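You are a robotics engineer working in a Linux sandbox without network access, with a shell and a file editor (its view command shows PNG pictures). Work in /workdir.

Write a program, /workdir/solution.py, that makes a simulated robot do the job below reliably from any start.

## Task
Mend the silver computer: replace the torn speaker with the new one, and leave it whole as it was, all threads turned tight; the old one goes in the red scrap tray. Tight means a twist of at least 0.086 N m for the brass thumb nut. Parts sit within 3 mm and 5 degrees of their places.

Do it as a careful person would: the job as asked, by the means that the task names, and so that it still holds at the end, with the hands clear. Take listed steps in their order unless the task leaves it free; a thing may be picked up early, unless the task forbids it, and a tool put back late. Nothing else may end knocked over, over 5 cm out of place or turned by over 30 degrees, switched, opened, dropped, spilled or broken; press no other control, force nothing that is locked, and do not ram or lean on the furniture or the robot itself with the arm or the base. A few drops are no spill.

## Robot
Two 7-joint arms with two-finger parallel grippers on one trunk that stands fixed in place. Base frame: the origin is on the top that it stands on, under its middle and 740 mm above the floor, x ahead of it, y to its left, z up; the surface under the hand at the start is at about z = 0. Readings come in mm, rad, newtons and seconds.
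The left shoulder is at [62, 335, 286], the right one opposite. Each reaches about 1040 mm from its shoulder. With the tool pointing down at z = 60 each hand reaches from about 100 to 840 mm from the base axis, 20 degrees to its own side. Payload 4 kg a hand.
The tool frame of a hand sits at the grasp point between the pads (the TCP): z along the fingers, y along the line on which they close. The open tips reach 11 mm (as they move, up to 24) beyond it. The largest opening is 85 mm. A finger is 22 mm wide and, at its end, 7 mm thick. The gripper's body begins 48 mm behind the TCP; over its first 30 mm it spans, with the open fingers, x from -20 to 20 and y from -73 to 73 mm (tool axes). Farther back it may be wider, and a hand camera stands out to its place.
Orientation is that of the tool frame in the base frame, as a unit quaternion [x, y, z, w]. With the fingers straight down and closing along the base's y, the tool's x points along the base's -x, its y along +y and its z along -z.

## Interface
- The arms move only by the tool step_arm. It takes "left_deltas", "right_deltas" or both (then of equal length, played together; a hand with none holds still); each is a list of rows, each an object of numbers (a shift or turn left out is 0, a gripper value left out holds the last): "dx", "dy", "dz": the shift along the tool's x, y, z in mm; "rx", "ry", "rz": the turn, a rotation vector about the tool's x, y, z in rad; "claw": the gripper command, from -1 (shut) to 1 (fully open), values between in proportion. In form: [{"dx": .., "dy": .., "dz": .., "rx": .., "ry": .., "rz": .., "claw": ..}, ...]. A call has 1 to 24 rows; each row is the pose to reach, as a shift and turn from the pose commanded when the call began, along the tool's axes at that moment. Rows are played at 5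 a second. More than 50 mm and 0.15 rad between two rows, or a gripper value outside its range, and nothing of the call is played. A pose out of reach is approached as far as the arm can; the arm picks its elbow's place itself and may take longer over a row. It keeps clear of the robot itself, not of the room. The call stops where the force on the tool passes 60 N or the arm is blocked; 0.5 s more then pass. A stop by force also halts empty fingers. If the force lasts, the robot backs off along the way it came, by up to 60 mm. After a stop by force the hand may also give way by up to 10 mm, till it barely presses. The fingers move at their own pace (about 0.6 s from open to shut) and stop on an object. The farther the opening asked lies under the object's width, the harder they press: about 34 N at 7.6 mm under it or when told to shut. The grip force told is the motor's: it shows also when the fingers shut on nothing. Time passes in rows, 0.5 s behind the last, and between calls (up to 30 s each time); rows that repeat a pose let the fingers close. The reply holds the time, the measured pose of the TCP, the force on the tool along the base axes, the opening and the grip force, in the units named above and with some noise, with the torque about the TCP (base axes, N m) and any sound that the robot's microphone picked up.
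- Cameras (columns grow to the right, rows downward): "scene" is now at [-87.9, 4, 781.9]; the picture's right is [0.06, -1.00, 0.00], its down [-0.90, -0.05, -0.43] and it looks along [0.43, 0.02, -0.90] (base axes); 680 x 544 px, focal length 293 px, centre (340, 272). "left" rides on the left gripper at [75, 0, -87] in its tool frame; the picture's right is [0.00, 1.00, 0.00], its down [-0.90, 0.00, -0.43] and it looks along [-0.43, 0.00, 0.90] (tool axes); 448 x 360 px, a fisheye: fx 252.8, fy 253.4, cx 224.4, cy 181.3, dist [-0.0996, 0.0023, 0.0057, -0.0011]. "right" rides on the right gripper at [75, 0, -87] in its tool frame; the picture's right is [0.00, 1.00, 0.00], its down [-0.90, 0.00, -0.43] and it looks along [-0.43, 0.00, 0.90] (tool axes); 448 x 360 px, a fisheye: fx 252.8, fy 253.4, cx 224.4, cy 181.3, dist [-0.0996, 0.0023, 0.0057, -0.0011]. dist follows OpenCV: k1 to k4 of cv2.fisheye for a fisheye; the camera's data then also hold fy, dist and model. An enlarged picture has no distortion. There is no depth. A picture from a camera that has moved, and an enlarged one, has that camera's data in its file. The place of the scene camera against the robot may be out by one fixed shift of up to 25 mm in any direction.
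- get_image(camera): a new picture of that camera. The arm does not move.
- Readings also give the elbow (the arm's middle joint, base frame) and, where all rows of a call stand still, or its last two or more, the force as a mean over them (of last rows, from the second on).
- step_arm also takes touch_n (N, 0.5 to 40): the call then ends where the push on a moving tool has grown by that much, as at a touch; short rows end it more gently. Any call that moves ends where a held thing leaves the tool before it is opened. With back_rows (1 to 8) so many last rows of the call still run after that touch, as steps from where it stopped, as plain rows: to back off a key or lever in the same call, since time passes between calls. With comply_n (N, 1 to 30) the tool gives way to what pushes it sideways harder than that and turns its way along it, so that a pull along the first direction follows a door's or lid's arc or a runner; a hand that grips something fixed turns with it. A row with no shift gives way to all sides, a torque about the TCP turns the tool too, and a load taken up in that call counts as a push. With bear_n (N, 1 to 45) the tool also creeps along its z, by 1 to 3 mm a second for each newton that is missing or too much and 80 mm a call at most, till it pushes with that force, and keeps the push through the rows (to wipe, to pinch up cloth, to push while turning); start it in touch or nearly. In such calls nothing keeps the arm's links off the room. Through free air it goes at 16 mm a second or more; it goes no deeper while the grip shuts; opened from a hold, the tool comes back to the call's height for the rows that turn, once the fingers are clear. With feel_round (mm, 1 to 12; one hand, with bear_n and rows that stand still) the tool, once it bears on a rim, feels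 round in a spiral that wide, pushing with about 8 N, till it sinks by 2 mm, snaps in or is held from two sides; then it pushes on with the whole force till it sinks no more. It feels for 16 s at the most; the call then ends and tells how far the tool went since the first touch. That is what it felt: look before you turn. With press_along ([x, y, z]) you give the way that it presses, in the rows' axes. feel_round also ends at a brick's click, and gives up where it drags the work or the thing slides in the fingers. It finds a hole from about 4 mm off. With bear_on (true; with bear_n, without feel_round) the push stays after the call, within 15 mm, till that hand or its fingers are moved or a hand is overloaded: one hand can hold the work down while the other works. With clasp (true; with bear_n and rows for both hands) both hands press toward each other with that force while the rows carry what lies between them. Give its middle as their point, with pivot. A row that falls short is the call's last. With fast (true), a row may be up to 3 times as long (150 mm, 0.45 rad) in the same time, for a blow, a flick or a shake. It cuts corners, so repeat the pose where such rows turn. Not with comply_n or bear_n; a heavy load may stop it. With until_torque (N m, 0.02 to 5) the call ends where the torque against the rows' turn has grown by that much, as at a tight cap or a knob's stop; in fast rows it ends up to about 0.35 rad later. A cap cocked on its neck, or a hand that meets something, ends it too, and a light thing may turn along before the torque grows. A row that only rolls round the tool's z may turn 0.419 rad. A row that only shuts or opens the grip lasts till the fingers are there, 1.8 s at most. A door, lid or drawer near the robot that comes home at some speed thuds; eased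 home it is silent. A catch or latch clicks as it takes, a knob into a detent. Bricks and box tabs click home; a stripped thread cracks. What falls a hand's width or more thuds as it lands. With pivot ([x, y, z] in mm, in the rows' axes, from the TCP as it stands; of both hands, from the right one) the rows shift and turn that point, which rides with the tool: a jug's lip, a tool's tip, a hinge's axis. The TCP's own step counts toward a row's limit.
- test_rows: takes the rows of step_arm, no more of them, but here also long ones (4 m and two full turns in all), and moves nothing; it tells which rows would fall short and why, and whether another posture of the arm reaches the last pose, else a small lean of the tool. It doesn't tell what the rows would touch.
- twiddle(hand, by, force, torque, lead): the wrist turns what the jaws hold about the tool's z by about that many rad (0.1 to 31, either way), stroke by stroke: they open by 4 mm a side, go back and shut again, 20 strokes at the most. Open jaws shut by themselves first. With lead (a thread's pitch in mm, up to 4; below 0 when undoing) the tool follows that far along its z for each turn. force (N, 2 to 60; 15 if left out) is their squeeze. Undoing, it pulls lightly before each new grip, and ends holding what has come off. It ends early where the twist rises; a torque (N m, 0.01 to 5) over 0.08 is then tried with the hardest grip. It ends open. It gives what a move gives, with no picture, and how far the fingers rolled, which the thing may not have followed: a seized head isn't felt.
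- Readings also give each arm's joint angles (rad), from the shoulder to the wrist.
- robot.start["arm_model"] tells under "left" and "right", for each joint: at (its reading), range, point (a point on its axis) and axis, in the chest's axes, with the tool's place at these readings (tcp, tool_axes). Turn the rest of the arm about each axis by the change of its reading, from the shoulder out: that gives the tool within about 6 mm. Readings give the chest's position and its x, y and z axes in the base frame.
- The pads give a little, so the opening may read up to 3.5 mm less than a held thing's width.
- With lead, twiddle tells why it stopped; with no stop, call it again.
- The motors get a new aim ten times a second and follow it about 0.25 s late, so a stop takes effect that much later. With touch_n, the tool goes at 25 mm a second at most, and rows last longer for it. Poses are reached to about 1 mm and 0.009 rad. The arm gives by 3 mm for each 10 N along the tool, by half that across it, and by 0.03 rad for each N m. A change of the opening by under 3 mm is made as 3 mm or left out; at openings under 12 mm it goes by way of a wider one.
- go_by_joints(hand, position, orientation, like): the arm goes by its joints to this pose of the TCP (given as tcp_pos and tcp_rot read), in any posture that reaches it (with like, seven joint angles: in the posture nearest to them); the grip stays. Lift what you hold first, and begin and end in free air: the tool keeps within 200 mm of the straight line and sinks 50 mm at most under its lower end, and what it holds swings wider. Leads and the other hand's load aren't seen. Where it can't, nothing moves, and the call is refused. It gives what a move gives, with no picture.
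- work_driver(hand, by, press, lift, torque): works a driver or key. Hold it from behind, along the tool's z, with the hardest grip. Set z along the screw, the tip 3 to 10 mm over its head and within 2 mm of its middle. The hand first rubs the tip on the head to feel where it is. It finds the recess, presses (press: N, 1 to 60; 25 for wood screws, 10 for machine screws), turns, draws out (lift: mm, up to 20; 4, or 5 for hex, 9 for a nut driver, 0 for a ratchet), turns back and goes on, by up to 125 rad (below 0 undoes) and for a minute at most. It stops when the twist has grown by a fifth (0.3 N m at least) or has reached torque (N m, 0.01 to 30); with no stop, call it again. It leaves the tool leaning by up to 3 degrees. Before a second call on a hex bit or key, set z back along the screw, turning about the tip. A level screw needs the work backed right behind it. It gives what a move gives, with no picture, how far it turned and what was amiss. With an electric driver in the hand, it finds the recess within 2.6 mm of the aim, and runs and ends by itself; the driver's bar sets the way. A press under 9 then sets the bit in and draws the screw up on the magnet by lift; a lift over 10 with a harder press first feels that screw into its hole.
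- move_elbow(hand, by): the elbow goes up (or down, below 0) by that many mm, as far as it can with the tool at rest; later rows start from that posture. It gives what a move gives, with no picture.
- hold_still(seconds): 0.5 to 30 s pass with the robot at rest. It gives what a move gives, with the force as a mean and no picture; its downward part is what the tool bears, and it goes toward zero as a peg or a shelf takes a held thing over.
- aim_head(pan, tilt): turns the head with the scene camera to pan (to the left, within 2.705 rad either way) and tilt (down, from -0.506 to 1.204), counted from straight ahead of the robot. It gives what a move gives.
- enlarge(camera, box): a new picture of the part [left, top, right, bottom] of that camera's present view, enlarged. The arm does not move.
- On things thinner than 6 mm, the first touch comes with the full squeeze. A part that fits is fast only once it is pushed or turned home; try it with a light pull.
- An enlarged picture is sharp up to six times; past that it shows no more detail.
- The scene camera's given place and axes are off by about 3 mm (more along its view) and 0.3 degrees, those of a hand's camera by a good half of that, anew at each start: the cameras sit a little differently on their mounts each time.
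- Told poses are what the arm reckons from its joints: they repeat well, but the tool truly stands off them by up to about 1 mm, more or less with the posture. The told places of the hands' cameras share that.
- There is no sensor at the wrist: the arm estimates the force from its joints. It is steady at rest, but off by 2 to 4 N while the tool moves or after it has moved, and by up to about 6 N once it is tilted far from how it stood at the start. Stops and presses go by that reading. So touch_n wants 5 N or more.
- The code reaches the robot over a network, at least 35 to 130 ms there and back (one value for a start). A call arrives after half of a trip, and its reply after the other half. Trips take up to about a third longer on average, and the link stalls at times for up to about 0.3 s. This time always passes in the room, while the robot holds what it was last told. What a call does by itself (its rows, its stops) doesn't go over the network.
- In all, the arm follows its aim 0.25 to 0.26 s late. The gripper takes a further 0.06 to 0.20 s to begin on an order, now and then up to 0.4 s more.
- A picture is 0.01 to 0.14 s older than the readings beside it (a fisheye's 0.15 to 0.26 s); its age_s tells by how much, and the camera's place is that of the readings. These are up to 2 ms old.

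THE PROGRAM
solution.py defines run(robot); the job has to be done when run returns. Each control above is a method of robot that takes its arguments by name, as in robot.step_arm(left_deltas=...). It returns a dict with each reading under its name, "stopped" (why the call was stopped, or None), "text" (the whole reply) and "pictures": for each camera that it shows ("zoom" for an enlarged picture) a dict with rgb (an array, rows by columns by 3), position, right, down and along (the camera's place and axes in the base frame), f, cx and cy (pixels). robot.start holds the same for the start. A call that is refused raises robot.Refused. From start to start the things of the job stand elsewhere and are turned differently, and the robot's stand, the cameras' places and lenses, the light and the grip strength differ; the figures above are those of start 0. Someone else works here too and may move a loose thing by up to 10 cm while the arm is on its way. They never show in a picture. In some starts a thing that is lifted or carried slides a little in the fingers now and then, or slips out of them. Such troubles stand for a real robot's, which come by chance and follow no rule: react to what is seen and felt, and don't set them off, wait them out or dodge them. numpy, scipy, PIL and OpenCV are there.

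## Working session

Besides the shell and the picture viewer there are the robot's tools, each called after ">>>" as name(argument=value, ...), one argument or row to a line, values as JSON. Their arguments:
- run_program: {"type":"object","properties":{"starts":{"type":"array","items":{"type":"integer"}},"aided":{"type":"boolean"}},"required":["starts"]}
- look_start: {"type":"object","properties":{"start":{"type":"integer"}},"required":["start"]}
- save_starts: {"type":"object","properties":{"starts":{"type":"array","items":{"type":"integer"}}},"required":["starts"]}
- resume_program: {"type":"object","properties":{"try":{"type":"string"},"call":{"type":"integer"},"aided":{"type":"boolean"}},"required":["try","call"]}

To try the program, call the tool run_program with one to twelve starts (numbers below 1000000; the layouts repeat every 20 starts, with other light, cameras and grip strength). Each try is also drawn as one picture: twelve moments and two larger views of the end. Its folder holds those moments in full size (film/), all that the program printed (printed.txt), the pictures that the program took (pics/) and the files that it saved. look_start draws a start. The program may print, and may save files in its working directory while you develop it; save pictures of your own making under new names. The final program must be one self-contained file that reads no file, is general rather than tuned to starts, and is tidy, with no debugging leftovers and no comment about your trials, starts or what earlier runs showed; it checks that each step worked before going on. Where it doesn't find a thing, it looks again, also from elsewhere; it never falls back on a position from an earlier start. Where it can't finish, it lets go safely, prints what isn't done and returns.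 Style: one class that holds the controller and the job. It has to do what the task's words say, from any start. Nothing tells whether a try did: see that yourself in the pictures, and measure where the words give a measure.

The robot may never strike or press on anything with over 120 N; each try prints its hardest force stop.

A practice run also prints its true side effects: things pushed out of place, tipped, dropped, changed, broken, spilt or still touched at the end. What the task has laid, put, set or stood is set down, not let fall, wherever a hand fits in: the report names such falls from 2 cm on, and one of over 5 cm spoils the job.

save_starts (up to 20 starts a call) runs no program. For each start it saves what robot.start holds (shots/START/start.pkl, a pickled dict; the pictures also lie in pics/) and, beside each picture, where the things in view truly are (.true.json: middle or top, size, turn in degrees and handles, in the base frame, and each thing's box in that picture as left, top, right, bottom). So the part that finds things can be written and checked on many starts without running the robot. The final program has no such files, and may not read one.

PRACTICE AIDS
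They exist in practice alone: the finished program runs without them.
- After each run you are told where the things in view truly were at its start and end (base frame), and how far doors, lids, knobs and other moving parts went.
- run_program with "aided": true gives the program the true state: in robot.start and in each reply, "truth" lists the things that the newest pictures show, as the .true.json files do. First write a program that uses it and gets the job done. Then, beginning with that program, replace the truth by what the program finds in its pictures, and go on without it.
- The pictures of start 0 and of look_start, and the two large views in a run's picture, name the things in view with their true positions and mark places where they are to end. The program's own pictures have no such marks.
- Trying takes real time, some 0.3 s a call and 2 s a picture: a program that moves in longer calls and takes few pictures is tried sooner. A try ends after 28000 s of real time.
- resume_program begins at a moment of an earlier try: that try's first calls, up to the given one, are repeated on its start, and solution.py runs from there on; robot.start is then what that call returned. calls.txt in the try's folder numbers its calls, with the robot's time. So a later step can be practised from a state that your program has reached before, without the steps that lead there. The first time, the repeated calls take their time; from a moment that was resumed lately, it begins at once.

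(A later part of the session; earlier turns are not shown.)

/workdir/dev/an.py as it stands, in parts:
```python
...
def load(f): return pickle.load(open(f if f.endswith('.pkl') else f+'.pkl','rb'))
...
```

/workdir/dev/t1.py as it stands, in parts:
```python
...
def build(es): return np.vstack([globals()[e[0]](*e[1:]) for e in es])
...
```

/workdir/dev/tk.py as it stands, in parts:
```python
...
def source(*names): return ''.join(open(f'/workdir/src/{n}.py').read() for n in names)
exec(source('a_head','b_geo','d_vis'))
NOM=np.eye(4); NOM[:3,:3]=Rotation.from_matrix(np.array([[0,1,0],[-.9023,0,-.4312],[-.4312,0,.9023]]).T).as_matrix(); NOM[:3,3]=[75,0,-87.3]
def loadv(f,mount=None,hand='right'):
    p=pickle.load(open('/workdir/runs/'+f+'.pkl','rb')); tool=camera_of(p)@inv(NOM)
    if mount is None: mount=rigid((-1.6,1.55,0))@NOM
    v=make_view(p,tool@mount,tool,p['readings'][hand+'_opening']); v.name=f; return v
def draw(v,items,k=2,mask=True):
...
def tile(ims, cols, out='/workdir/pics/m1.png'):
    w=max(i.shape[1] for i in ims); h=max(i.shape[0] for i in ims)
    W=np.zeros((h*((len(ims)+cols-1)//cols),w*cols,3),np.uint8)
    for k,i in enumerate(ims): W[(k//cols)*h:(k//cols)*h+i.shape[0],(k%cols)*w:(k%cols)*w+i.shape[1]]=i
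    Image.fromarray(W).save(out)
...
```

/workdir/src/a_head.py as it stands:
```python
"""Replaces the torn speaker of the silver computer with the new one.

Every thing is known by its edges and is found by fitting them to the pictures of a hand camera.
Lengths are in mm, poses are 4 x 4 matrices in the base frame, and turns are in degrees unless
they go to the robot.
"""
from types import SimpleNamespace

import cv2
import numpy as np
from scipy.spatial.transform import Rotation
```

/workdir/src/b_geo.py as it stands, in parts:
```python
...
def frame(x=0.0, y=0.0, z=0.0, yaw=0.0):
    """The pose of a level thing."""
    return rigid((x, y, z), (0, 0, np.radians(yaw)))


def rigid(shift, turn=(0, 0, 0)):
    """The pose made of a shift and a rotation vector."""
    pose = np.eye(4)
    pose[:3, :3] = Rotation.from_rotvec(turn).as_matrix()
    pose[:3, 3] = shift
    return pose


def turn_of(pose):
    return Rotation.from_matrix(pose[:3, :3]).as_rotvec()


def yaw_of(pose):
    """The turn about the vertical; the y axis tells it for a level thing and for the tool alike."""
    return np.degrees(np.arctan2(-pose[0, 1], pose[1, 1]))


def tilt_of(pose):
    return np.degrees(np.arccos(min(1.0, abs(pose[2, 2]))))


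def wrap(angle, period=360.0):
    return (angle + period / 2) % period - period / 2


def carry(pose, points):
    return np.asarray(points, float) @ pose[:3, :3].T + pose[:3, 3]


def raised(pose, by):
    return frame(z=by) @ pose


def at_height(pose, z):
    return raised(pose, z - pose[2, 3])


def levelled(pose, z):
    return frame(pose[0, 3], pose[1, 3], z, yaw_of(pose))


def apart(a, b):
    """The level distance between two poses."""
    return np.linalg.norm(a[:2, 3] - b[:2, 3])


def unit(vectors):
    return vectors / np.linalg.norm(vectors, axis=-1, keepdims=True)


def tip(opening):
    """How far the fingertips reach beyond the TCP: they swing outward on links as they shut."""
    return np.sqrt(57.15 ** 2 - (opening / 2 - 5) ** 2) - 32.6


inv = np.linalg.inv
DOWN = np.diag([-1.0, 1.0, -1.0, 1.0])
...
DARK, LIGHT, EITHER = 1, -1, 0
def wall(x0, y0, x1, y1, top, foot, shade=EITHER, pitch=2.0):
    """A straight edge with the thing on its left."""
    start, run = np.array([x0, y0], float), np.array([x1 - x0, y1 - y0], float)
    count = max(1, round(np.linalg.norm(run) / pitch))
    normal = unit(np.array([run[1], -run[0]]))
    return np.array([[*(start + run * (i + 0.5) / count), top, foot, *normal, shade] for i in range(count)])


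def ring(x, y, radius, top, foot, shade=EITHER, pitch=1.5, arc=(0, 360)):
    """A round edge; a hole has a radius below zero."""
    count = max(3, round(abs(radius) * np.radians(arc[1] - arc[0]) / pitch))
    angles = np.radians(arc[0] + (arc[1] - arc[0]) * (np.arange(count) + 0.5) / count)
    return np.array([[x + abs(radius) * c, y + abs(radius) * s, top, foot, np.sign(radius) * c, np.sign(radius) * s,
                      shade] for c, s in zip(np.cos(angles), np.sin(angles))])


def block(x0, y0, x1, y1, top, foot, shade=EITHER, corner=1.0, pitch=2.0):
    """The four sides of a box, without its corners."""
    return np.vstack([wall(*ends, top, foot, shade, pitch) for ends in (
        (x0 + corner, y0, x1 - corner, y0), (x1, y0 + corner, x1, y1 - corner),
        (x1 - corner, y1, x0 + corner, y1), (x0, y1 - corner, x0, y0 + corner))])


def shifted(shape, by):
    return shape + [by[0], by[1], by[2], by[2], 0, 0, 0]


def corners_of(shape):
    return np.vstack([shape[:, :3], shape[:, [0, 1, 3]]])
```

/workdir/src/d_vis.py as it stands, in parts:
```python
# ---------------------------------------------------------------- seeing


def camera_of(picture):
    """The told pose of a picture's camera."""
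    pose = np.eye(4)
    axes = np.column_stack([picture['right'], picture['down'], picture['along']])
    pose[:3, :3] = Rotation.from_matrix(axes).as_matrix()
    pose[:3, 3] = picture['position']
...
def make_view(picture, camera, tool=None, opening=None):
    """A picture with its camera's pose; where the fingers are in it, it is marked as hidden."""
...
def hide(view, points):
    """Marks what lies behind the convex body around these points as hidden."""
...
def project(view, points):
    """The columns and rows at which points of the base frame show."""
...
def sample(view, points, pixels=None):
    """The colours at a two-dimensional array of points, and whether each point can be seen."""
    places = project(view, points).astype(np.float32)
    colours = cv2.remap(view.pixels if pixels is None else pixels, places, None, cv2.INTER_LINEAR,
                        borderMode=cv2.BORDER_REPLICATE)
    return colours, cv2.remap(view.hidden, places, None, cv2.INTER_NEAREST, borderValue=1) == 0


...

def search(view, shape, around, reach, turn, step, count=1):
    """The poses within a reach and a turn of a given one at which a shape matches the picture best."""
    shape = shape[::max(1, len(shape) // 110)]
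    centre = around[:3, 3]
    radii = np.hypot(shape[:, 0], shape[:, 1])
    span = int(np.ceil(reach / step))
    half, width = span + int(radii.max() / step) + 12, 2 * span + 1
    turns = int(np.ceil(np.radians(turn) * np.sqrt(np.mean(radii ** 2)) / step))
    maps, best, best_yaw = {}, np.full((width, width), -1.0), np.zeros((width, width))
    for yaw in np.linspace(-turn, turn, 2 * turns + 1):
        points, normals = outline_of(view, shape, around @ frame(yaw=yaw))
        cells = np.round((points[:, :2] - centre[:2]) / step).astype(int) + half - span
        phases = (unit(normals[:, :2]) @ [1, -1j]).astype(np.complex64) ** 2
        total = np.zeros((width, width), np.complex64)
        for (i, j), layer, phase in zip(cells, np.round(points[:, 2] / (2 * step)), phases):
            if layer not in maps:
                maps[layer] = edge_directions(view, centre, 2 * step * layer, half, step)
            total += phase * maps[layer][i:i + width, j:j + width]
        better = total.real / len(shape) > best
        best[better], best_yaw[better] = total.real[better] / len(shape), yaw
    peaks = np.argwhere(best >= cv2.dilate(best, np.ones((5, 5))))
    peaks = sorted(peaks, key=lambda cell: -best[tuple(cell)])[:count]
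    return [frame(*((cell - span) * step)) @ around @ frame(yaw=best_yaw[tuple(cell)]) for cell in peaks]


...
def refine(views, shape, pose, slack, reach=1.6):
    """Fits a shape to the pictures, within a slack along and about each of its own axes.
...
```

```bash
cd /workdir; grep -A1 "fetch\]\|touch\]\|back\]" runs/013_start0/printed.txt | cut -c1-170; grep "T " runs/013_start0/printed.txt | cut -c1-100 | tail -22; sed -n 12,14p dev/ba.py; python3 -c "
import pickle
b=pickle.load(open('dev/ba.pkl','rb'))
s=b['spec'] if isinstance(b,dict) and 'spec' in b else b
try:
  for k in ('brk','brkends','nut','link'): print(k,[[round(v,1) if isinstance(v,float) else v for v in r] for r in s[k]])
except Exception as e: print(type(b), e)
" | cut -c1-900
```

```text
[fetch] t=380.2 right p=[471.3  40.4  38.3] yaw=-90.6 z=[ 0.004 -0.001 -1.   ] F=[-1.8, 0.3, 2.2] M=[-0.04, -0.17, 0.22] open=56.8 grip=33.7
    T green speaker guard [265.0, 60.0, 44.0] -90.0 0 [38.0, 50.0]
[touch] t=387.7 right p=[265.4  82.6  48.5] yaw=-89.8 z=[ 0.003  0.    -1.   ] F=[-0.2, -0.1, 1.7] M=[-0.06, -0.04, 0.09] open=56.8 grip=32.8
      >> stopped in row 6 (right hand): the force on the tool changed by as much as was asked; the commanded pose now lies on the row's line, as far along as the tool got
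--
[back] t=399.2 right p=[265.4  82.9  47.4] yaw=-90.0 z=[ 0.001  0.007 -1.   ] F=[-1.4, 0.1, 1.5] M=[-0.16, -0.13, 0.03] open=56.8 grip=33.4
      >> stopped in row 1 (right hand): the force on the tool changed by as much as was asked; the commanded pose now lies on the row's line, as far along as the tool got
--
[fetch] t=408.9 right p=[470.3 151.2  35.8] yaw=-179.7 z=[ 0.  0. -1.] F=[-1.0, 0.2, 1.4] M=[0.01, -0.14, 0.09] open=16.0 grip=33.5
    T white speaker link [286.0, 185.0, 56.0] -90.0 0 [52.0, 60.0]
[touch] t=416.9 right p=[286.4 184.2  54.1] yaw=179.9 z=[ 0.004  0.002 -1.   ] F=[-0.4, 0.4, 1.0] M=[-0.24, -0.15, 0.15] open=16.0 grip=33.5
      >> stopped in row 9 (right hand): the force on the tool changed by as much as was asked; the commanded pose now lies on the row's line, as far along as the tool got
--
[back] t=429.8 right p=[287.  184.3  52.9] yaw=179.9 z=[ 0.006 -0.002 -1.   ] F=[-4.5, -9.8, 32.5] M=[-0.66, 0.01, 0.2] open=16.0 grip=33.7
    T white speaker link [286.0, 184.0, 30.0] -90.0 0 [26.0, 34.0]
    T torn speaker [251.0, 114.0, 47.0] -90.0 0 [41.0, 53.0]
    T torn speaker [252.0, 114.0, 20.0] -90.0 0 [15.0, 26.0]
    T torn speaker [252.0, 114.0, 20.0] -90.0 0 [15.0, 26.0]
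    T silver computer [308.0, 189.0, 22.0] -90.0 0 [8.0, 35.0]
    T green speaker guard [265.0, 60.0, 44.0] -90.0 0 [38.0, 50.0]
    T green speaker guard [265.0, 61.0, 24.0] -90.0 0 [18.0, 31.0]
    T green speaker guard [265.0, 62.0, 24.0] -90.0 0 [18.0, 30.0]
    T green speaker guard [266.0, 62.0, 24.0] -90.0 0 [18.0, 30.0]
    T green speaker guard [265.0, 61.0, 23.0] -90.0 0 [17.0, 29.0]
    T green speaker guard [265.0, 61.0, 23.0] -90.0 0 [17.0, 29.0]
    T green speaker guard [265.0, 62.0, 23.0] -90.0 0 [17.0, 29.0]
    T green speaker guard [265.0, 62.0, 23.0] -90.0 0 [17.0, 29.0]
    T green speaker guard [265.0, 62.0, 23.0] -90.0 0 [17.0, 29.0]
    T silver computer [308.0, 190.0, 22.0] -90.0 0 [8.0, 35.0]
    T white speaker link [286.0, 185.0, 56.0] -90.0 0 [52.0, 60.0]
    T white speaker link [286.0, 184.0, 31.0] -90.0 1 [27.0, 35.0]
    T white speaker link [286.0, 184.0, 31.0] -90.0 1 [27.0, 35.0]
    T white speaker link [286.0, 184.0, 31.0] -90.0 1 [27.0, 35.0]
    T white speaker link [286.0, 184.0, 30.0] -90.0 0 [26.0, 34.0]
    T white speaker link [286.0, 184.0, 30.0] -90.0 0 [26.0, 34.0]
    T white speaker link [286.0, 184.0, 30.0] -90.0 0 [26.0, 34.0]
    T white speaker link [286.0, 184.0, 30.0] -90.0 0 [26.0, 34.0]
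spec['brk']=[['wall',-40,-6.35,-24,-6.35,28,25.5,E],['wall',24,-6.35,40,-6.35,28,25.5,E],['wall',40,6.35,24,6.35,28,25.5,E],['wall',-24,6.35,-40,6.35,28,25.5,E],
 ['wall',-20,-6.35,20,-6.35,34.5,25.5,E],['wall',20,6.35,-20,6.35,34.5,25.5,E]]
spec['brkends']=[['ring',48,0,7,28,25.5,E,1.5,(-125,125)],['ring',-48,0,7,28,25.5,E,1.5,(55,305)],['ring',48,0,-2.7,28,28,E,1.0],['ring',-48,0,-2.7,28,28,E,1.0]]
<class 'tuple'> tuple indices must be integers or slices, not str
```

```bash
cd /workdir; cat > src/c_things.py <<'E'
# ---------------------------------------------------------------- the things
# The computer's frame lies on the bench under the middle between its two studs, with x toward its
# main board. A part's frame lies under its middle, with the computer's axes when it is in its seat.


def edges(*walls, shade=EITHER):
    return np.vstack([wall(*row, shade) for row in walls])


CASE = np.vstack([
    edges((62, 94, 62, 14, 14.4, 14.4), (62, 10, 62, -76, 17.5, 14.2), (61.9, -83, 61.9, -109, 14.7, 14.7),
          (-53, 87, 50, 86.9, 24, 14.3), (53.5, 91, 53.5, 130, 23.5, 14.9), shade=DARK),
    edges((-61.7, 130, -61.8, -109, 24.3, 8.5), (-48, -121.5, 55, -121.5, 24.9, 8),
          (-15.1, -36.4, -15.1, -67.4, 18.9, 18.4), (45, -67.4, 45, -36.4, 18.9, 13.6)),
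    edges((37, 44.9, 51, 44.9, 25.5, 25.5), (51, 60.9, 37, 60.9, 25.5, 25.5), (52, 46, 52, 60, 25.5, 25.5),
          shade=LIGHT),
    ring(-48, 0, 4, 24.8, 24.8, LIGHT), ring(48, 0, 4, 24.8, 24.8, LIGHT)])
SPEAKER = shifted(np.vstack([
    edges((28.1, 77.6, 20.7, 74.3, 24.7, 17), (20.5, 70.7, 23, 60.7, 24.7, 18.1), (23.3, 57.6, 25.4, 20.6, 24.8, 18.1),
          (21.7, 16.2, -24.2, 20.1, 24.8, 17.2), (-34.5, 9.6, -34.5, -3.4, 25.2, 16.7),
          (-24.3, -18, -9.2, -20, 23.7, 21.1), (-4.8, -24.4, -5, -87.4, 24, 19.8), (-2.3, -106.7, 17.7, -109.5, 24, 22),
          (21.9, -92.4, 22.8, -76.4, 24.1, 21.3), (24.9, -72.3, 34.8, -73.4, 23.9, 21.3),
          (37.6, -70.4, 37.6, -50.4, 24, 20), (34.4, -7.4, 34.5, 5.6, 25.1, 17.5), (33.9, 14.6, 32.4, 40.6, 25.2, 19.5),
          (32, 43.6, 29.9, 74.6, 25.4, 19.1), shade=DARK),
    ring(14.1, -41.3, 15.2, 24.9, 24.9, LIGHT, 3), ring(14.1, -41.3, 11.6, 24.9, 24.9, DARK, 3),
    block(-30.2, 7.9, -2.2, 17, 25.4, 25.4, LIGHT)]), (-1.7, 16, -15))
SLOTS = 9.3 * np.arange(8) - 32.55
GUARD = np.vstack([block(-28.4, -40.85, 28.4, 40.85, 11.5, 9.3, corner=3)]
                  + [wall(-17 * side, y + 3.45 * side, 17 * side, y + 3.45 * side, 11.5, 9.3, pitch=5)
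                     for y in SLOTS for side in (-1, 1)])
LINK = block(-15.8, -7.9, 15.8, 7.9, 8.2, 0, pitch=1.5)
NUT = np.vstack([ring(0, 0, 7.55, 9, 0), ring(0, 0, 7.5, 9, 9), ring(0, 0, -2.3, 9, 9)])
BRACKET = np.vstack([piece for side in (-1, 1) for piece in (
    wall(24 * side, -6.4 * side, 40 * side, -6.4 * side, 2.4, 1.5),
    wall(40 * side, 6.4 * side, 24 * side, 6.4 * side, 2.4, 1.5),
    wall(20 * side, 6.25 * side, -20 * side, 6.25 * side, 8.2, 1.5),
    ring(48 * side, 0, 6.9, 2.9, 0.1, arc=(-30 - 90 * side, 210 - 90 * side)), ring(48 * side, 0, -2.5, 2.9, 2.9))])
TRAY = np.vstack([block(-55, -115, 55, 115, 20, 0, corner=10, pitch=5),
                  block(-55, -115, 55, 115, 20, 20, corner=10, pitch=10)])

# A tint is a direction in the logarithms of red, green and blue, with the spots that show it.
RED, GREEN, BRASS = (1, -0.5, -0.5), (-0.5, 1, -0.5), (0, 1, -1)
LABEL = [(x, y, 10.4) for x in (-28, -18, -8) for y in (26, 31)]


def make_thing(name, shape, height, spin=180, tint=None, spots=None, **facts):
    """Height is that of its frame where it first lies, spin half the turn after which it looks the same."""
    return SimpleNamespace(name=name, shape=shape, height=height, spin=spin, tint=tint, spots=spots,
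                           pose=None, sighting=None, **facts)


def make_part(name, shape, seat, grip, width, opening, park, proud=1.5, seated=True, **looks):
    """Grip is x, y, the fingertips' height and the tool's turn in the part's frame.

    Park is where it waits, in the computer's frame. Proud is how far above its seat it may come to
    rest before it is pushed or turned home.
    """
    x, y, tips, yaw = grip
    return make_thing(name, shape, BOARD, seat=frame(*seat), grip=frame(x, y, tips + tip(width), yaw) @ DOWN,
                      width=width, opening=opening, park=frame(*park), proud=proud, seated=seated, held=None, **looks)


def make_speaker(name, tint, seated):
    return make_part(name, SPEAKER, (1.7, -16, 15), (14.1, -43, 6.5, -90.5), 43, 53, (440, -480), seated=seated,
                     tint=tint, spots=LABEL)


def make_nut(name, x, park):
    return make_part(name, NUT, (x, 0, 28), (0, 0, 1.7, -90), 14.5, 24, park, proud=5.9, spin=0, tint=BRASS,
                     spots=[(5 * c, 5 * s, 9) for c, s in ((1, 0), (0, 1), (-1, 0), (0, -1))])


BOARD = 8.0
PITCH = 0.7
TIGHT = 0.14

E
cat > src/e_job.py <<'E'

# ---------------------------------------------------------------- the robot and the job

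SHOULDERS = {'left': np.array([62.0, 335.0]), 'right': np.array([62.0, -335.0])}
MIDDLE_TURNS = {'left': 140, 'right': -130}
RESTS = {'left': frame(400, 540, 350) @ DOWN, 'right': frame(520, -280, 220, -90) @ DOWN}
LOOKOUTS = [(260, 90), (290, -160), (430, -160), (420, 60), (360, -330), (530, -300), (230, 230)]
NEAREST = 245
HOVER = 73.0
STROKE = (-290, 30)


class SpeakerRepair:
    """Takes the computer apart down to its speaker, and puts it together again with the new one."""

    def __init__(self, robot):
        self.robot, self.readings, self.hand = robot, dict(robot.start), 'right'
        self.load, self.snapped, self.bench = None, False, None
        self.told_mounts = {hand: inv(self.tool_of(hand)) @ camera_of(robot.start['pictures'][hand])
                            for hand in SHOULDERS}
        self.mounts = dict(self.told_mounts)
        self.old, self.new = make_speaker('torn speaker', RED, True), make_speaker('new speaker', GREEN, False)
        self.bracket = make_part('bracket', BRACKET, (0, 0, 25.3), (0, 0, 2.3, -180), 12.8, 24, (340, -460), spin=90)
        self.nuts = [make_nut('near thumb nut', -48, (125, -445)), make_nut('far thumb nut', 48, (170, -445))]
        self.guard = make_part('guard', GUARD, (15, -68.7, 17), (0, 20.2, 6.3, -90), 56.8, 69, (335, -365), 2.8,
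                               spin=90, tint=GREEN, spots=[(x, y, 11.5) for x in (-25, 25) for y in (-28, 0, 28)])
        self.link = make_part('link', LINK, (36, 52.85, 25.3), (0, 0, 2, -90), 31.6, 42, (235, -445), 2.8, spin=90)
        self.covers = [self.bracket, *self.nuts, self.guard, self.link]
        self.parts = [self.old, self.new, *self.covers]
        self.computer = make_thing('computer', self.assembly(), 0.0)
        self.tray = make_thing('scrap tray', TRAY, BOARD, 90, RED, [(x, y, 4) for x in (-30, 30) for y in (-85, 85)])

    # ------------------------------------------------------------ the arms

    def call(self, control, **arguments):
        reply = getattr(self.robot, control)(**arguments)
        self.readings.update(reply)
        self.snapped |= 'snap' in reply['text']
        return reply

    def tool_of(self, hand):
        return rigid(self.readings[hand + '_tcp_pos'], Rotation.from_quat(self.readings[hand + '_tcp_rot']).as_rotvec())

    @property
    def tool(self):
        return self.tool_of(self.hand)

    @property
    def opening(self):
        return self.readings[self.hand + '_opening']

    @property
    def wrist(self):
        """The tool's turn about the vertical, counted on past half a turn as the last joint has it."""
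        rough = np.degrees(self.readings[self.hand + '_joint angles'][6]) + MIDDLE_TURNS[self.hand]
        return rough + wrap(yaw_of(self.tool) - rough)

    def play(self, rows, **options):
        """Plays rows and gives why they were stopped, if they were."""
        stopped = self.call('step_arm', **{self.hand + '_deltas': rows}, **options)['stopped']
        if self.load and self.opening < self.load.width / 2:
            part, self.load = self.load, None
            part.pose = levelled(self.tool @ part.held, part.height)
            raise RuntimeError(f'the {part.name} slipped out of the fingers')
        return stopped

    def follow(self, poses, opening=None, **options):
        claw = {} if opening is None else {'claw': opening / 42.5 - 1}
        for first in range(0, len(poses), 22):
            steps = [inv(self.tool) @ pose for pose in poses[first:first + 22]]
            rows = [dict(zip(('dx', 'dy', 'dz', 'rx', 'ry', 'rz'), map(float, [*step[:3, 3], *turn_of(step)])), **claw)
                    for step in steps]
            stopped = self.play(rows, **options)
            if stopped:
                return stopped
        return None

    def grip(self, opening):
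        self.play([{'claw': min(1.0, opening / 42.5 - 1)}])

    def roll(self, wrist, **options):
        angle = float(np.radians(self.wrist - wrist))
        count = int(abs(angle) / 0.418) + 1
        return self.play([{'rz': angle * (i + 1) / count} for i in range(count)], **options)

    def plumb(self, goal, pace, **options):
        """Goes up or down to a pose, on the vertical through it."""
        heights = np.linspace(self.tool[2, 3], goal[2, 3], int(abs(goal[2, 3] - self.tool[2, 3]) / pace) + 2)
        return self.follow([at_height(goal, z) for z in heights[1:]], **options)

    def lower(self, goal, force=6, beyond=3.0):
        """Goes down to a pose by touch, and gives how far above it the tool came to rest."""
        if self.tool[2, 3] < goal[2, 3] + 15 or not self.plumb(raised(goal, 12), 5, touch_n=force + 2):
            self.plumb(raised(goal, -beyond), 1.5, touch_n=force)
        return self.tool[2, 3] - goal[2, 3]

    def travel(self, goal, opening=None):
        """Goes to a pose in free air, over everything on the bench and not too near the shoulder."""
        if self.tool[2, 3] < HOVER - 3 and self.plumb(at_height(self.tool, HOVER), 5, touch_n=15):
            raise RuntimeError('the hand is caught')
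        shoulder, middle = SHOULDERS[self.hand], MIDDLE_TURNS[self.hand]
        ahead, elbow = unit(self.tool[:2, 3] - shoulder), self.readings[self.hand + '_elbow'][:2] - shoulder
        if apart(self.tool, goal) > 150 and abs(ahead[0] * elbow[1] - ahead[1] * elbow[0]) > 60:
            self.call('move_elbow', hand=self.hand, by=100)
        start = self.tool
        turn = wrap(yaw_of(goal) - yaw_of(start))
        if abs(turn) > 20:
            turn = middle + wrap(yaw_of(goal) - middle) - self.wrist
        shift, lean = goal[:3, 3] - start[:3, 3], turn_of(inv(frame(yaw=turn) @ start) @ goal)
        count = int(max(np.linalg.norm(shift) / 30, (np.radians(abs(turn)) + np.linalg.norm(lean)) / 0.13)) + 1
        poses = []
        for share in np.linspace(0, 1, count + 1)[1:-1]:
            pose = frame(yaw=turn * share) @ start @ rigid((0, 0, 0), lean * share)
            pose[:3, 3] = start[:3, 3] + shift * share
            poses.append(self.within_reach(pose))
        if self.follow(poses + [goal] * 3, opening) or np.linalg.norm(self.tool[:3, 3] - goal[:3, 3]) > 6:
            raise RuntimeError(f'the {self.hand} hand did not get where it was to go')

    def within_reach(self, pose):
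        out = pose[:2, 3] - SHOULDERS[self.hand]
        return frame(*unit(out) * max(0.0, NEAREST - np.linalg.norm(out))) @ pose

    def use(self, hand):
        """Takes the hand at work out of the way of the other one."""
        if hand != self.hand:
            self.rest()
            self.hand = hand

    def rest(self):
        self.travel(at_height(self.tool, max(self.tool[2, 3], 130)))
        self.travel(RESTS[self.hand])

    # ------------------------------------------------------------ finding things

    def look(self):
        """A picture of the hand's camera; what the hand holds is measured in it, and then hidden."""
        picture = self.call('get_image', camera=self.hand)['pictures'][self.hand]
        tool = camera_of(picture) @ inv(self.told_mounts[self.hand])
        view = make_view(picture, tool @ self.mounts[self.hand], tool, self.opening)
        if self.load:
            self.measure_load(view)
            hide(view, carry(tool @ self.load.held, corners_of(self.load.shape)))
        return view

    def measure_load(self, view):
        """Finds how the held part sits: between the pads it can slide, and pitch about their line."""
        part = self.load
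        axes = np.abs(part.grip[:3, :3])
        slack = np.concatenate([axes @ [2.0, 0.5, 0.8], axes @ [0.008, 0.03, 0.012]])
        fit = refine([view], part.shape, view.tool @ part.held, slack, 2.0)
        if fit.match < 0.65:
            slides = [rigid((x, 0, z), (0, pitch, 0)) for x in (-6, -3, 0, 3, 6) for z in (0, 3, 6)
                      for pitch in (-0.16, -0.08, 0, 0.08, 0.16)]
            fits = [refine([view], part.shape, view.tool @ slide @ part.held, slack, 2.0) for slide in slides]
            best = max(fits, key=lambda other: other.match * other.seen)
            fit = best if best.match > fit.match + 0.15 else fit
        if fit.match > 0.45:
            part.held = inv(view.tool) @ fit.pose
        return fit

    def assembly(self):
        """The edges of the computer with the parts that are in it."""
        shape = CASE
        for part in self.parts:
            if part.seated:
                own = shifted(part.shape, part.seat[:3, 3])
                under = np.all(np.abs(shape[:, :2] - part.seat[:2, 3]) < np.abs(part.shape[:, :2]).max(axis=0) + 2, axis=1)
                shape = np.vstack([shape[~under | (part.shape is SPEAKER)], own])
        return shape

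    def mark(self, part, seated):
        part.seated = seated
        self.computer.shape = self.assembly()

    def best_fit(self, thing, view, poses, slack, reach):
        """The best of the fits that begin at these poses and pass for the thing, if any does."""
        twins = [part.pose for part in self.nuts if part is not thing and part.shape is thing.shape
                 and part.pose is not None]
        fits = [refine([view], thing.shape, pose, slack, reach) for pose in poses]
        fits = [fit for fit in fits if fit.seen > 0.3 and fit.match > 0.55 and has_tint(view, thing, fit.pose)
                and all(apart(fit.pose, twin) > 8 for twin in twins)]
        return max(fits, key=lambda fit: fit.match * np.sqrt(fit.seen), default=None)

    def spot(self, thing, view, slack=LYING):
        """Looks for a thing about where it is believed to be, and notes its pose if it is there."""
        fit = self.best_fit(thing, view, [thing.pose], slack, 2.0)
        if fit is None or fit.match < 0.75:
            poses = search(view, thing, thing.pose, 14, min(thing.spin, 6), 1.0, 3)
            fit = self.best_fit(thing, view, [thing.pose] + poses, slack, 2.0)
        if fit is not None and thing.sighting is not None:
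            ray = fit.pose[:3, 3] - view.camera[:3, 3]
            fits = [refine([thing.sighting, view], thing.shape, frame(*(ray / ray[2] * (z - fit.pose[2, 3]))) @ fit.pose,
                           LOOSE, 2.0) for z in (0, 4, 8, 12, 16, 20, 25)]
            fit = max(fits, key=lambda other: other.match)
        if fit is not None:
            thing.pose, thing.sighting = fit.pose, None
        return fit

    def sight(self, thing, view):
        """Looks for a thing anywhere under the hand, and notes its rough pose if it is there."""
        yaw = 0.0 if thing.pose is None else yaw_of(thing.pose)
        around = frame(*(view.tool[:2, 3] + view.camera[:2, 3]) / 2, thing.height, yaw)
        step = np.clip(np.abs(thing.shape[:, :2]).max() / 35, 1.2, 3.0)
        slack = LYING if thing is self.computer else LOOSE
        fit = self.best_fit(thing, view, search(view, thing, around, 170, thing.spin, step, 6), slack, 1.5 * step + 1)
        if fit is not None:
            thing.pose, thing.sighting = fit.pose, None if thing is self.computer else view
        return fit

    def seek(self, *things):
        """Looks from one place after another, the nearest first, till all these things are sighted."""
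        places, last = list(LOOKOUTS), things[0].pose
        if last is not None:
            places = sorted(places + [tuple(last[:2, 3])], key=lambda place: apart(frame(*place), last))
        for x, y in places:
            self.travel(self.within_reach(frame(x, y, 170, -90 if self.hand == 'right' else 90) @ DOWN),
                        None if self.load else 85)
            view = self.look()
            things = [thing for thing in things if self.sight(thing, view) is None]
            if not things:
                return
        raise RuntimeError('the ' + ' and the '.join(thing.name for thing in things) + ' could not be found')

    def hover(self, thing, place, opening=None):
        """Brings the tool, or what it holds, over a place on a thing, and gives the tool's pose for that place."""
        def goal():
            return thing.pose @ place @ (inv(self.load.held) if self.load else np.eye(4))

        self.travel(at_height(goal(), max(HOVER, goal()[2, 3] + 18)), opening)
        view = self.look()
        if thing.shape is not None and self.spot(thing, view) is None:
            self.seek(thing)
            raise RuntimeError(f'the {thing.name} was not where it had been')
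        if apart(self.tool, goal()) > 1.5 or np.linalg.norm(turn_of(inv(self.tool) @ goal())) > 0.03:
            self.travel(at_height(goal(), self.tool[2, 3]))
        return goal()

    def survey(self):
        """Finds the things, and from two opposite views of the computer how the camera really sits."""
        self.hand = 'left'
        self.travel(RESTS['left'])
        self.hand = 'right'
        self.seek(self.new, self.tray, self.computer)
        fits = []
        for x, yaw in ((20, 0), (-20, -180)):
            self.travel(self.computer.pose @ frame(x, 0, 85, yaw) @ DOWN, 85)
            view = self.look()
            fit = self.spot(self.computer, view, (3, 3, 3, 0.002, 0.002, 0.03))
            if fit is None:
                raise RuntimeError('the computer is not clearly seen')
            fits.append(fit.pose)
        middle = np.append((fits[0][:2, 3] + fits[1][:2, 3]) / 2, 0)
        error = fits[1][:3, 3] - middle + [0, 0, (fits[0][2, 3] - fits[1][2, 3]) / 2]
        self.mounts['right'] = rigid(-error @ view.tool[:3, :3]) @ self.mounts['right']
        self.computer.pose = frame(*middle, yaw_of(fits[1]))
        self.bench = make_thing('bench', None, 0.0)
        self.bench.pose = self.computer.pose

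    # ------------------------------------------------------------ handling parts

    def fetch(self, part, grip=None):
        """Takes a part from wherever it is, and lifts it clear."""
        if self.load is part:
            return
        grip = part.grip if grip is None else grip
        if part.seated:
            goal = self.hover(self.computer, part.seat @ grip, part.opening)
        else:
            goal = self.hover(part, grip, part.opening + 4)
        part.pose = goal @ inv(grip)
        gap = self.lower(goal, beyond=0)
        if gap > 2.5:
            raise RuntimeError(f'the fingers met something on the way to the {part.name}')
        if part.seated and part in self.nuts:
            self.unscrew(part, goal)
        else:
            self.close_on(part)
        off = inv(self.tool) @ goal
        part.held = rigid((off[0, 3], 0, off[2, 3] * (part not in self.nuts or not part.seated))) @ inv(grip)
        self.load, part.sighting = part, None
        was_seated = part.seated
        self.mark(part, False)
        if self.plumb(raised(self.tool, 12), 2, touch_n=12):
            self.load = None
            self.mark(part, was_seated)
            raise RuntimeError(f'the {part.name} does not come away')

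    def close_on(self, part):
        self.grip(0)
        if abs(self.opening - part.width) > 4:
            raise RuntimeError(f'the fingers did not close on the {part.name}')

    def release(self, part):
        """Lets go of a part that stands on something, and looks whether it stayed."""
        part.pose, self.load = self.tool @ part.held, None
        self.grip(part.opening)
        self.travel(at_height(self.tool, HOVER))
        if self.spot(part, self.look(), LEFT) is None:
            self.seek(part)
            raise RuntimeError(f'the {part.name} did not stay where it was put')

    def set_down(self, part, thing, places):
        """Stands the held part on the first of these places on a thing that is free."""
        for place in places:
            if self.lower(self.hover(thing, place), beyond=6) < 4:
                self.release(part)
                return
        raise RuntimeError(f'there is no free place for the {part.name}')

    def park(self, part):
        self.set_down(part, self.bench, [frame(x, y) @ part.park for x, y in ((0, 0), (0, -55), (55, -55), (-40, -90))])
        part.height = part.pose[2, 3]

    def pulls_free(self):
        """Pulls lightly at what is in the fingers; if that holds fast, the tool goes back."""
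        start = self.tool
        if not self.plumb(raised(start, 7), 1.5, touch_n=6):
            return True
        self.plumb(at_height(self.tool, start[2, 3]), 5)
        return False

    def unscrew(self, nut, start):
        """Turns a nut off its stud, stroke by stroke, and ends holding it."""
        for stroke in range(14):
            self.roll(STROKE[0])
            self.close_on(nut)
            self.roll(STROKE[1])
            if stroke >= 6 and self.pulls_free():
                return
            self.grip(nut.opening)
            self.plumb(at_height(self.tool, start[2, 3] + min(4.4, PITCH * (stroke + 1) * 8 / 9)), 5)
        raise RuntimeError(f'the {nut.name} does not come off')

    def start_thread(self, nut):
        """Turns the held nut about its own axis till its thread has caught."""
        for _ in range(3):
            axis = levelled(self.tool @ nut.held, 0)
            turns = np.linspace(0, STROKE[0] - self.wrist, int(abs(STROKE[0] - self.wrist) / 7.5) + 2)[1:]
            self.follow([axis @ frame(yaw=turn) @ inv(axis) @ self.tool for turn in turns])
            if not self.pulls_free():
                return
            self.roll(STROKE[1])
            self.lower(frame(*(axis[:2, 3] - (self.tool @ nut.held)[:2, 3]), -7) @ self.tool)
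        raise RuntimeError(f'the thread of the {nut.name} does not catch')

    def tighten(self, nut):
        """Runs a nut down its stud and turns it tight; a last try must find it tight already."""
        goal = self.hover(self.computer, nut.seat @ nut.grip, nut.opening) if self.tool[2, 3] > HOVER - 3 else None
        if goal is not None:
            self.lower(raised(goal, 1), beyond=0)
        for _ in range(0 if goal is not None else 5):
            self.roll(STROKE[1])
            self.plumb(raised(self.tool, -PITCH * 8 / 9), 5)
            self.close_on(nut)
            stopped = self.roll(STROKE[0], until_torque=0.08)
            self.grip(nut.opening)
            if stopped:
                break
        for attempt in range(6):
            reply = self.call('twiddle', hand=self.hand, by=12, lead=PITCH, force=18, torque=TIGHT)
            if attempt and 'twist' in reply['text'] and abs(reply['fingers rolled']) < 0.6:
                self.travel(at_height(self.tool, HOVER))
                return
        raise RuntimeError(f'the {nut.name} does not get tight')

    def push_home(self):
        self.snapped = False
        for force in (26, 36):
            if not self.snapped:
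                self.plumb(raised(self.tool, -16), 1, touch_n=force)
        return self.snapped

    # ------------------------------------------------------------ the steps

    def take_off(self, part):
        self.fetch(part)
        self.park(part)

    def scrap(self, part):
        self.fetch(part)
        self.set_down(part, self.tray, [frame(-6, 0, 4, 0 if abs(yaw_of(self.tray.pose)) < 90 else 180)])
        if np.any(np.abs(carry(inv(self.tray.pose) @ part.pose, part.shape[:, :3])[:, :2]) > [53, 113]):
            raise RuntimeError(f'the {part.name} is not inside the tray')

    def make_handy(self, part):
        """Lays a loose speaker so that the right hand can take it, if it doesn't lie so."""
        for _ in range(3):
            goal = part.pose @ part.grip
            near = np.linalg.norm(goal[:2, 3] - SHOULDERS['right']) < NEAREST
            if self.load is None and not near and abs(wrap(yaw_of(goal) + 145)) < 125:
                self.use('right')
                return
            if self.load is None:
                self.use('left' if near else 'right')
                flip = 180 * (abs(wrap(yaw_of(goal) - MIDDLE_TURNS[self.hand])) > 90)
                self.fetch(part, part.grip @ frame(yaw=flip))
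            turn = wrap(125 - yaw_of(inv(part.held)))
            self.set_down(part, self.bench, [frame(42, y, BOARD, turn) for y in (-238, -290)])
        raise RuntimeError(f'the {part.name} cannot be brought within reach')

    def fit(self, part):
        """Puts a part into its seat."""
        if part.seated:
            return
        if part is self.new and (self.load is None or self.hand == 'left' or part.held[0, 1] * inv(part.grip)[0, 1] < 0):
            self.make_handy(part)
        self.fetch(part)
        goal = self.hover(self.computer, part.seat)
        for x, y in ((0, 0), (0, 0.9), (0, -0.9), (0.9, 0), (-0.9, 0)):
            if self.lower(frame(x, y) @ goal, 8) < part.proud:
                break
            self.plumb(raised(self.tool, 4), 4)
        else:
            self.park(part)
            raise RuntimeError(f'the {part.name} does not go into its seat')
        if part in self.nuts:
            self.start_thread(part)
            self.load, part.pose = None, self.computer.pose @ part.seat
            self.grip(part.opening)
        else:
            home = part not in (self.guard, self.link) or self.push_home()
            self.release(part)
            off = inv(self.computer.pose @ part.seat) @ part.pose
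            if not home or np.linalg.norm(off[:3, 3]) > 2 or np.linalg.norm(turn_of(off)) > 0.04:
                raise RuntimeError(f'the {part.name} does not sit in its seat')
        self.mark(part, True)

    def attempt(self, step, *arguments):
        """Tries a step till it has worked, a few times at the most."""
        for _ in range(7):
            try:
                step(*arguments)
                return True
            except (RuntimeError, self.robot.Refused) as trouble:
                print(f'Trouble: {trouble}.')
                if self.load is None:
                    self.grip(self.opening + 10)
        return False

    def let_go(self):
        if self.load is not None and not self.attempt(self.park, self.load):
            self.lower(at_height(self.tool, 20))
            self.load = None
            self.grip(self.opening + 10)
        self.attempt(self.rest)

    def run(self):
        steps = [('find the things', self.survey)]
        steps += [(f'take off the {part.name}', self.take_off, part) for part in self.covers[::-1]]
        steps += [('lay the torn speaker in the scrap tray', self.scrap, self.old)]
        for part in (self.new, *self.covers):
            steps += [(f'fit the {part.name}', self.fit, part)]
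            if part in self.nuts:
                steps += [(f'tighten the {part.name}', self.tighten, part)]
        while steps and self.attempt(*steps[0][1:]):
            steps.pop(0)
        self.let_go()
        print('Not done: ' + '; '.join(step[0] for step in steps) + '.' if steps else 'The speaker is replaced.')


def run(robot):
    SpeakerRepair(robot).run()
E
python3 - <<'E'
p='/workdir/src/d_vis.py'; s=open(p).read()
s=s.replace('''# ---------------------------------------------------------------- seeing

''','''# ---------------------------------------------------------------- seeing
# A slack tells how far a fit may leave the pose it began at, along and about the thing's own axes.

LYING = (4, 4, 0.3, 0.002, 0.002, 0.06)
LEFT = (2, 2, 1.0, 0.02, 0.02, 0.04)
LOOSE = (5, 5, 2.0, 0.02, 0.02, 0.08)

''')
s=s.replace('''def search(view, shape, around, reach, turn, step, count=1):
    """The poses within a reach and a turn of a given one at which a shape matches the picture best."""
    shape = shape[::max(1, len(shape) // 110)]
''','''def tint_at(view, tint, points):
    """How strongly a two-dimensional array of points shows a tint; unseen points count as not at all."""
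    colours, seen = sample(view, points)
    return np.log(colours + 20) @ tint * seen


def has_tint(view, thing, pose):
    return thing.tint is None or np.percentile(tint_at(view, thing.tint, carry(pose, thing.spots)[None]), 70) > 0.15


def search(view, thing, around, reach, turn, step, count):
    """The poses within a reach and a turn of a given one at which a thing matches the picture best."""
    shape = thing.shape[::max(1, len(thing.shape) // 110)]
''')
s=s.replace('''    for yaw in np.linspace(-turn, turn, 2 * turns + 1):
''','''    if thing.tint is not None:
        line = np.arange(-half, half + 1) * step
        level = np.dstack(np.broadcast_arrays(line[:, None], line, thing.spots[0][2])) + centre
        tinted = np.clip(cv2.dilate(tint_at(view, thing.tint, level), np.ones((3, 3))) / 0.2, 0.3, 1)
    for yaw in np.linspace(-turn, turn, 2 * turns + 1):
''')
s=s.replace('''        better = total.real / len(shape) > best
''','''        if thing.tint is not None:
            cells = np.round((carry(around @ frame(yaw=yaw), thing.spots) - centre)[:, :2] / step).astype(int)
            total *= np.mean([tinted[i:i + width, j:j + width] for i, j in cells + half - span], axis=0)
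        better = total.real / len(shape) > best
''')
open(p,'w').write(s)
E
cat > dev/dbg.py <<'E'


# ======== development only
import pickle, time, traceback
def fmt(p): return 'None' if p is None else f'({p[0,3]:.1f},{p[1,3]:.1f},{p[2,3]:.1f} y{yaw_of(p):.1f} t{tilt_of(p):.1f})'
NAMES={'torn speaker':'torn speaker','new speaker':'new speaker','bracket':'speaker bracket','near thumb nut':'brass thumb nut','far thumb nut':'brass thumb nut','guard':'green speaker guard','link':'white speaker link','computer':'silver computer','scrap tray':'red scrap tray'}
class Debug(SpeakerRepair):
    def __init__(s, robot):
        s.f=open('log.txt','w'); s.n=0; s.t0=time.time(); s.views=[]; s.truth=[]; s.sounds=[]
        super().__init__(robot)
    def log(s,*a): print(f"{s.n:4d} {s.readings['time_s']:6.1f}",*a,file=s.f,flush=True)
    def call(s,control,**kw):
        s.n+=1
        if s.n>1500 or time.time()-s.t0>LIMIT: raise SystemError('budget used up')
        r=super().call(control,**kw)
        if control=='get_image': s.truth=r.get('truth') or []
        e=[l[:110] for l in r['text'].split('\n') if not l.startswith(('left_','right_','left joints','right joints','chest','head','time','truth'))]
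        if control!='get_image':
            o={k:(len(v) if k.endswith('deltas') else v) for k,v in kw.items()}
            s.log('   ',control[:5],' '.join(f'{k[:7]}={v}' for k,v in o.items()),fmt(s.tool),'F',s.readings[s.hand+'_contact_force'],'o',s.opening,'|'.join(e).replace('the force on the tool changed by as much as was asked; the commanded pose','TOUCH'))
        return r
    def true(s,thing,pose):
        c=[t for t in s.truth if t['name']==NAMES.get(thing.name) and 'centre' in t]
        if not c or pose is None: return ''
        t=min(c,key=lambda t:np.hypot(*(np.array(t['centre'][:2])-pose[:2,3])))
        q=frame(*t['centre'][:2],t['foot_top_z'][0],t['yaw']+90)
        if thing is s.computer: q=q@frame(-58,-59,-8)
        h=t['size'][2]/2*(thing is not s.computer)
        d=carry(pose,[0,0,h])-q[:3,3]; d[2]=pose[2,3]-q[2,3]
        return f"TRUE {fmt(q)} tilt {t['tilt']} ERR {d[0]:.1f} {d[1]:.1f} {d[2]:.1f} {wrap(yaw_of(pose)-yaw_of(q),2*thing.spin or 1e-3):.1f}"
    def look(s):
        s.vn=len(s.views); s.views.append(None); return super().look()
    def keep(s,view,kind,thing,before,fit,**more):
        if s.views[s.vn] is None:
            s.views[s.vn]=1
            pickle.dump(dict(picture=view.picture,camera=view.camera,tool=view.tool,opening=s.opening,truth=s.truth),open(f'v{s.vn:03d}.pkl','wb'))
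        with open('fits.pkl','ab') as f: pickle.dump(dict(n=s.vn,kind=kind,name=thing.name,before=before,fit=fit and vars(fit),seated=[p.name for p in s.parts if p.seated],load=s.load and (s.load.name,s.load.held),**more),f)
        p=fit.pose if fit else before
        s.log(f'v{s.vn} {kind} {thing.name}', (f'{fmt(fit.pose)} seen {fit.seen:.2f} match {fit.match:.2f}' if fit else 'NOT FOUND'), s.true(thing,p))
    def spot(s,thing,view,*a):
        b=thing.pose; fit=super().spot(thing,view,*a); s.keep(view,'spot',thing,b,fit); return fit
    def sight(s,thing,view):
        b=thing.pose; fit=super().sight(thing,view); s.keep(view,'sight',thing,b,fit); return fit
    def measure_load(s,view):
        b=view.tool@s.load.held; fit=super().measure_load(view); s.keep(view,'load',s.load,b,fit)
        d=s.load.held@s.load.grip; s.log('      in hand',np.round(d[:3,3],1),np.round(np.degrees(turn_of(d)),1)); return fit
    def lower(s,goal,*a,**k):
        g=super().lower(goal,*a,**k); s.log(f'  lower gap {g:.1f} off {np.round(s.tool[:2,3]-goal[:2,3],1)}'); return g
    def attempt(s,step,*a):
        s.log('=====',step.__name__,*[x.name for x in a],f'real {time.time()-s.t0:.0f}')
        if STOP and (step.__name__,*[x.name for x in a])==STOP: raise SystemExit
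        def wrapped(*b):
            try: step(*b)
            except Exception as e: s.log('!!!!!',repr(e)[:200]); raise
        return super().attempt(wrapped,*a)
def run(robot):
    d=Debug(robot)
    try: d.run()
    except SystemExit: pass
    print('calls',d.n,'real',round(time.time()-d.t0))
E
cat > dev/build.sh <<'E'
#!/bin/bash
# build.sh [dev [limit [stop]]]
cd /workdir
cat src/a_head.py src/b_geo.py src/c_things.py src/d_vis.py src/e_job.py > solution.py
if [ "$1" = dev ]; then cat dev/dbg.py >> solution.py; echo "LIMIT=${2:-3000}; STOP=${3:-None}" >> solution.py; fi
python3 -m pyflakes solution.py 2>/dev/null; python3 -c "import ast;ast.parse(open('solution.py').read())"; wc -l solution.py
E
chmod +x dev/build.sh; dev/build.sh dev; python3 -c "
import pickle
r=pickle.load(open('runs/015_start0/p.pkl','rb'))['readings']; print({k:v for k,v in r.items() if 'roll' in k or 'strok' in k or 'allow' in k})"
```

```text
915 solution.py
{"right joints allow a turn about the tool's z of": [3.142, -4.538], 'fingers rolled': 3.997, 'strokes': 3}
```

```bash
cd /workdir; sed -i "s/exec(source('a_head','b_geo','d_vis'))/exec(source('a_head','b_geo','c_things','d_vis','e_job'))/" dev/tk.py; cat > dev/t4.py <<'E'
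exec(open('/workdir/dev/tk.py').read())
for s in (1,2,3,4,5,18):
    st=pickle.load(open(f'/workdir/shots/{s}/start.pkl','rb'))
    T=json.load(open(glob.glob(f'/workdir/shots/{s}/pics/*scene*.true.json')[0]))['things']
    for n in ('n0','n1','start'):
        job=SpeakerRepair(SimpleNamespace(start=st))
        if n=='start':
            p=st['pictures']['right']; v=make_view(p,camera_of(p),camera_of(p)@inv(NOM),85)
        else: v=loadv(f'010_start{s}/{n}',NOM)
        out=[]
        for th,nm in ((job.new,'new speaker'),(job.tray,'red scrap tray'),(job.computer,'silver computer')):
            t0=time.time(); f=job.sight(th,v); t=[x for x in T if x['name']==nm and 'centre' in x][0]
            c=np.array(t['centre'][:2])-([58,59] if th is job.computer else 0)
            out.append(f"{nm[:6]} {time.time()-t0:.1f}s "+(f"e{np.round(f.pose[:2,3]-c,1)} z{f.pose[2,3]:.1f} y{wrap(yaw_of(f.pose)-t['yaw']-90):.1f} s{f.seen:.2f} m{f.match:.2f}" if f else f'--- {np.round(c-v.tool[:2,3])}'))
        print(s,n,fmt(v.tool)[:18],' | '.join(out))
E
python3 dev/t4.py
```

```text
1 n0 (330.23,-149.96,19 new sp 0.3s e[ 1.6 -1. ] z6.7 y-0.5 s0.53 m0.90 | red sc 0.2s e[ 2.3 -2.4] z3.6 y0.0 s0.99 m0.85 | silver 0.5s --- [-129.  280.]
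1 n1 (330.24,-149.88,19 new sp 0.3s e[ 1.  -0.1] z7.9 y-0.3 s0.73 m0.87 | red sc 0.2s e[ 2.7 -2.2] z4.0 y-0.1 s0.99 m0.97 | silver 0.5s --- [-129.  280.]
1 start (446.41,-111.20,32 new sp 0.3s --- [-273.  -35.] | red sc 0.2s e[ 2.9 -1.4] z1.4 y-0.1 s1.00 m0.99 | silver 0.4s --- [-245.  241.]
2 n0 (330.42,-150.36,20 new sp 0.3s e[ 0.1 -1. ] z8.0 y-0.8 s0.99 m0.74 | red sc 0.2s e[-7.9  2.6] z12.5 y0.4 s0.91 m0.68 | silver 0.4s --- [-79. 280.]
2 n1 (330.42,-150.25,20 new sp 0.3s e[ 0.2 -0.7] z9.0 y-0.8 s1.00 m0.72 | red sc 0.2s --- [106.   9.] | silver 0.5s --- [-79. 280.]
2 start (504.29,-204.55,27 new sp 0.3s --- [-264.   27.] | red sc 0.2s e[ 1.9 -0.9] z1.9 y0.0 s1.00 m0.83 | silver 0.4s --- [-253.  335.]
3 n0 (329.86,-148.51,19 new sp 0.3s e[-0.3  1.3] z8.2 y-0.7 s0.96 m0.83 | red sc 0.2s e[-8.5 17.4] z13.5 y0.5 s0.88 m0.60 | silver 0.4s --- [-79. 329.]
3 n1 (329.85,-148.41,19 new sp 0.3s e[0.  1.6] z8.9 y-0.6 s1.00 m0.75 | red sc 0.2s e[-128.8   93.7] z11.1 y-90.3 s0.98 m0.55 | silver 0.4s --- [-79. 328.]
3 start (368.41,-68.82,346 new sp 0.3s e[0.6 1.7] z7.9 y-0.8 s1.00 m0.79 | red sc 0.2s e[1.4 1.8] z4.5 y0.3 s1.00 m0.85 | silver 0.4s --- [-117.  249.]
4 n0 (328.91,-148.70,20 new sp 0.3s --- [-176.   51.] | red sc 0.2s e[-1.2 -0.4] z4.5 y0.1 s0.93 m0.93 | silver 0.4s --- [-128.  329.]
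4 n1 (328.90,-149.00,20 new sp 0.3s e[-2.7  0.7] z8.8 y-0.3 s0.96 m0.80 | red sc 0.2s e[-0.9 -0.7] z4.8 y0.1 s0.93 m0.93 | silver 0.4s --- [-128.  329.]
4 start (375.47,-7.67,348. new sp 0.3s --- [-222.  -90.] | red sc 0.2s e[-3.9 -0.3] z4.6 y-0.9 s1.00 m0.74 | silver 0.4s --- [-174.  188.]
5 n0 (328.04,-148.39,20 new sp 0.3s e[-2.2 -0.4] z7.1 y-0.8 s1.00 m0.97 | red sc 0.2s e[-8.4 -2.8] z8.3 y0.5 s0.89 m0.65 | silver 0.5s --- [-77. 228.]
5 n1 (328.49,-148.56,20 new sp 0.3s e[-0.7  0.3] z8.2 y-0.7 s1.00 m0.90 | red sc 0.2s e[-130.3  -61.2] z9.6 y-90.0 s1.00 m0.56 | silver 0.5s --- [-77. 229.]
5 start (495.54,-219.22,25 new sp 0.3s --- [-247.   42.] | red sc 0.2s e[-0.1  0.1] z-0.3 y0.1 s1.00 m0.97 | silver 0.4s --- [-245.  299.]
18 n0 (328.73,-150.99,19 new sp 0.3s --- [-157.  -47.] | red sc 0.2s e[-1.3 -3.1] z6.2 y-0.1 s0.94 m0.88 | silver 0.4s --- [-128.  231.]
18 n1 (328.66,-150.84,19 new sp 0.3s e[-3.8 -0.8] z10.2 y-0.8 s1.00 m0.80 | red sc 0.2s e[-2.6 -0.7] z8.5 y-0.1 s0.94 m0.88 | silver 0.4s --- [-128.  231.]
18 start (480.23,-252.74,25 new sp 0.3s --- [-308.   55.] | red sc 0.2s e[-2.   0.2] z2.8 y-0.1 s1.00 m0.94 | silver 0.4s --- [-279.  333.]
```

```bash
cd /workdir; cat > dev/t5.py <<'E'
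exec(open('/workdir/dev/tk.py').read())
M=rigid((-2.0,1.85,0.9))@NOM
ims=[]
for f,c,m in (('013_start0/s3',(436,-141),M),('013_start0/s4',(436,-141),M),('010_start2/n1',(436,-141),NOM),('010_start5/n0',(436,-191),NOM)):
    v=loadv(f,m); k=2 if 'start0' in f else 4; im=draw(v,[(TRAY,frame(*c,8))],k=k,mask=False)
    u,w=(project(v,np.array([*c,20.]))*k).astype(int); u=np.clip(u,340,im.shape[1]-340); w=np.clip(w,400,im.shape[0]-400)
    ims.append(im[w-400:w+400,u-340:u+340])
tile(ims,2)
E
rm -f pics/m1.png; python3 dev/t5.py
```

```text
(no output)
```

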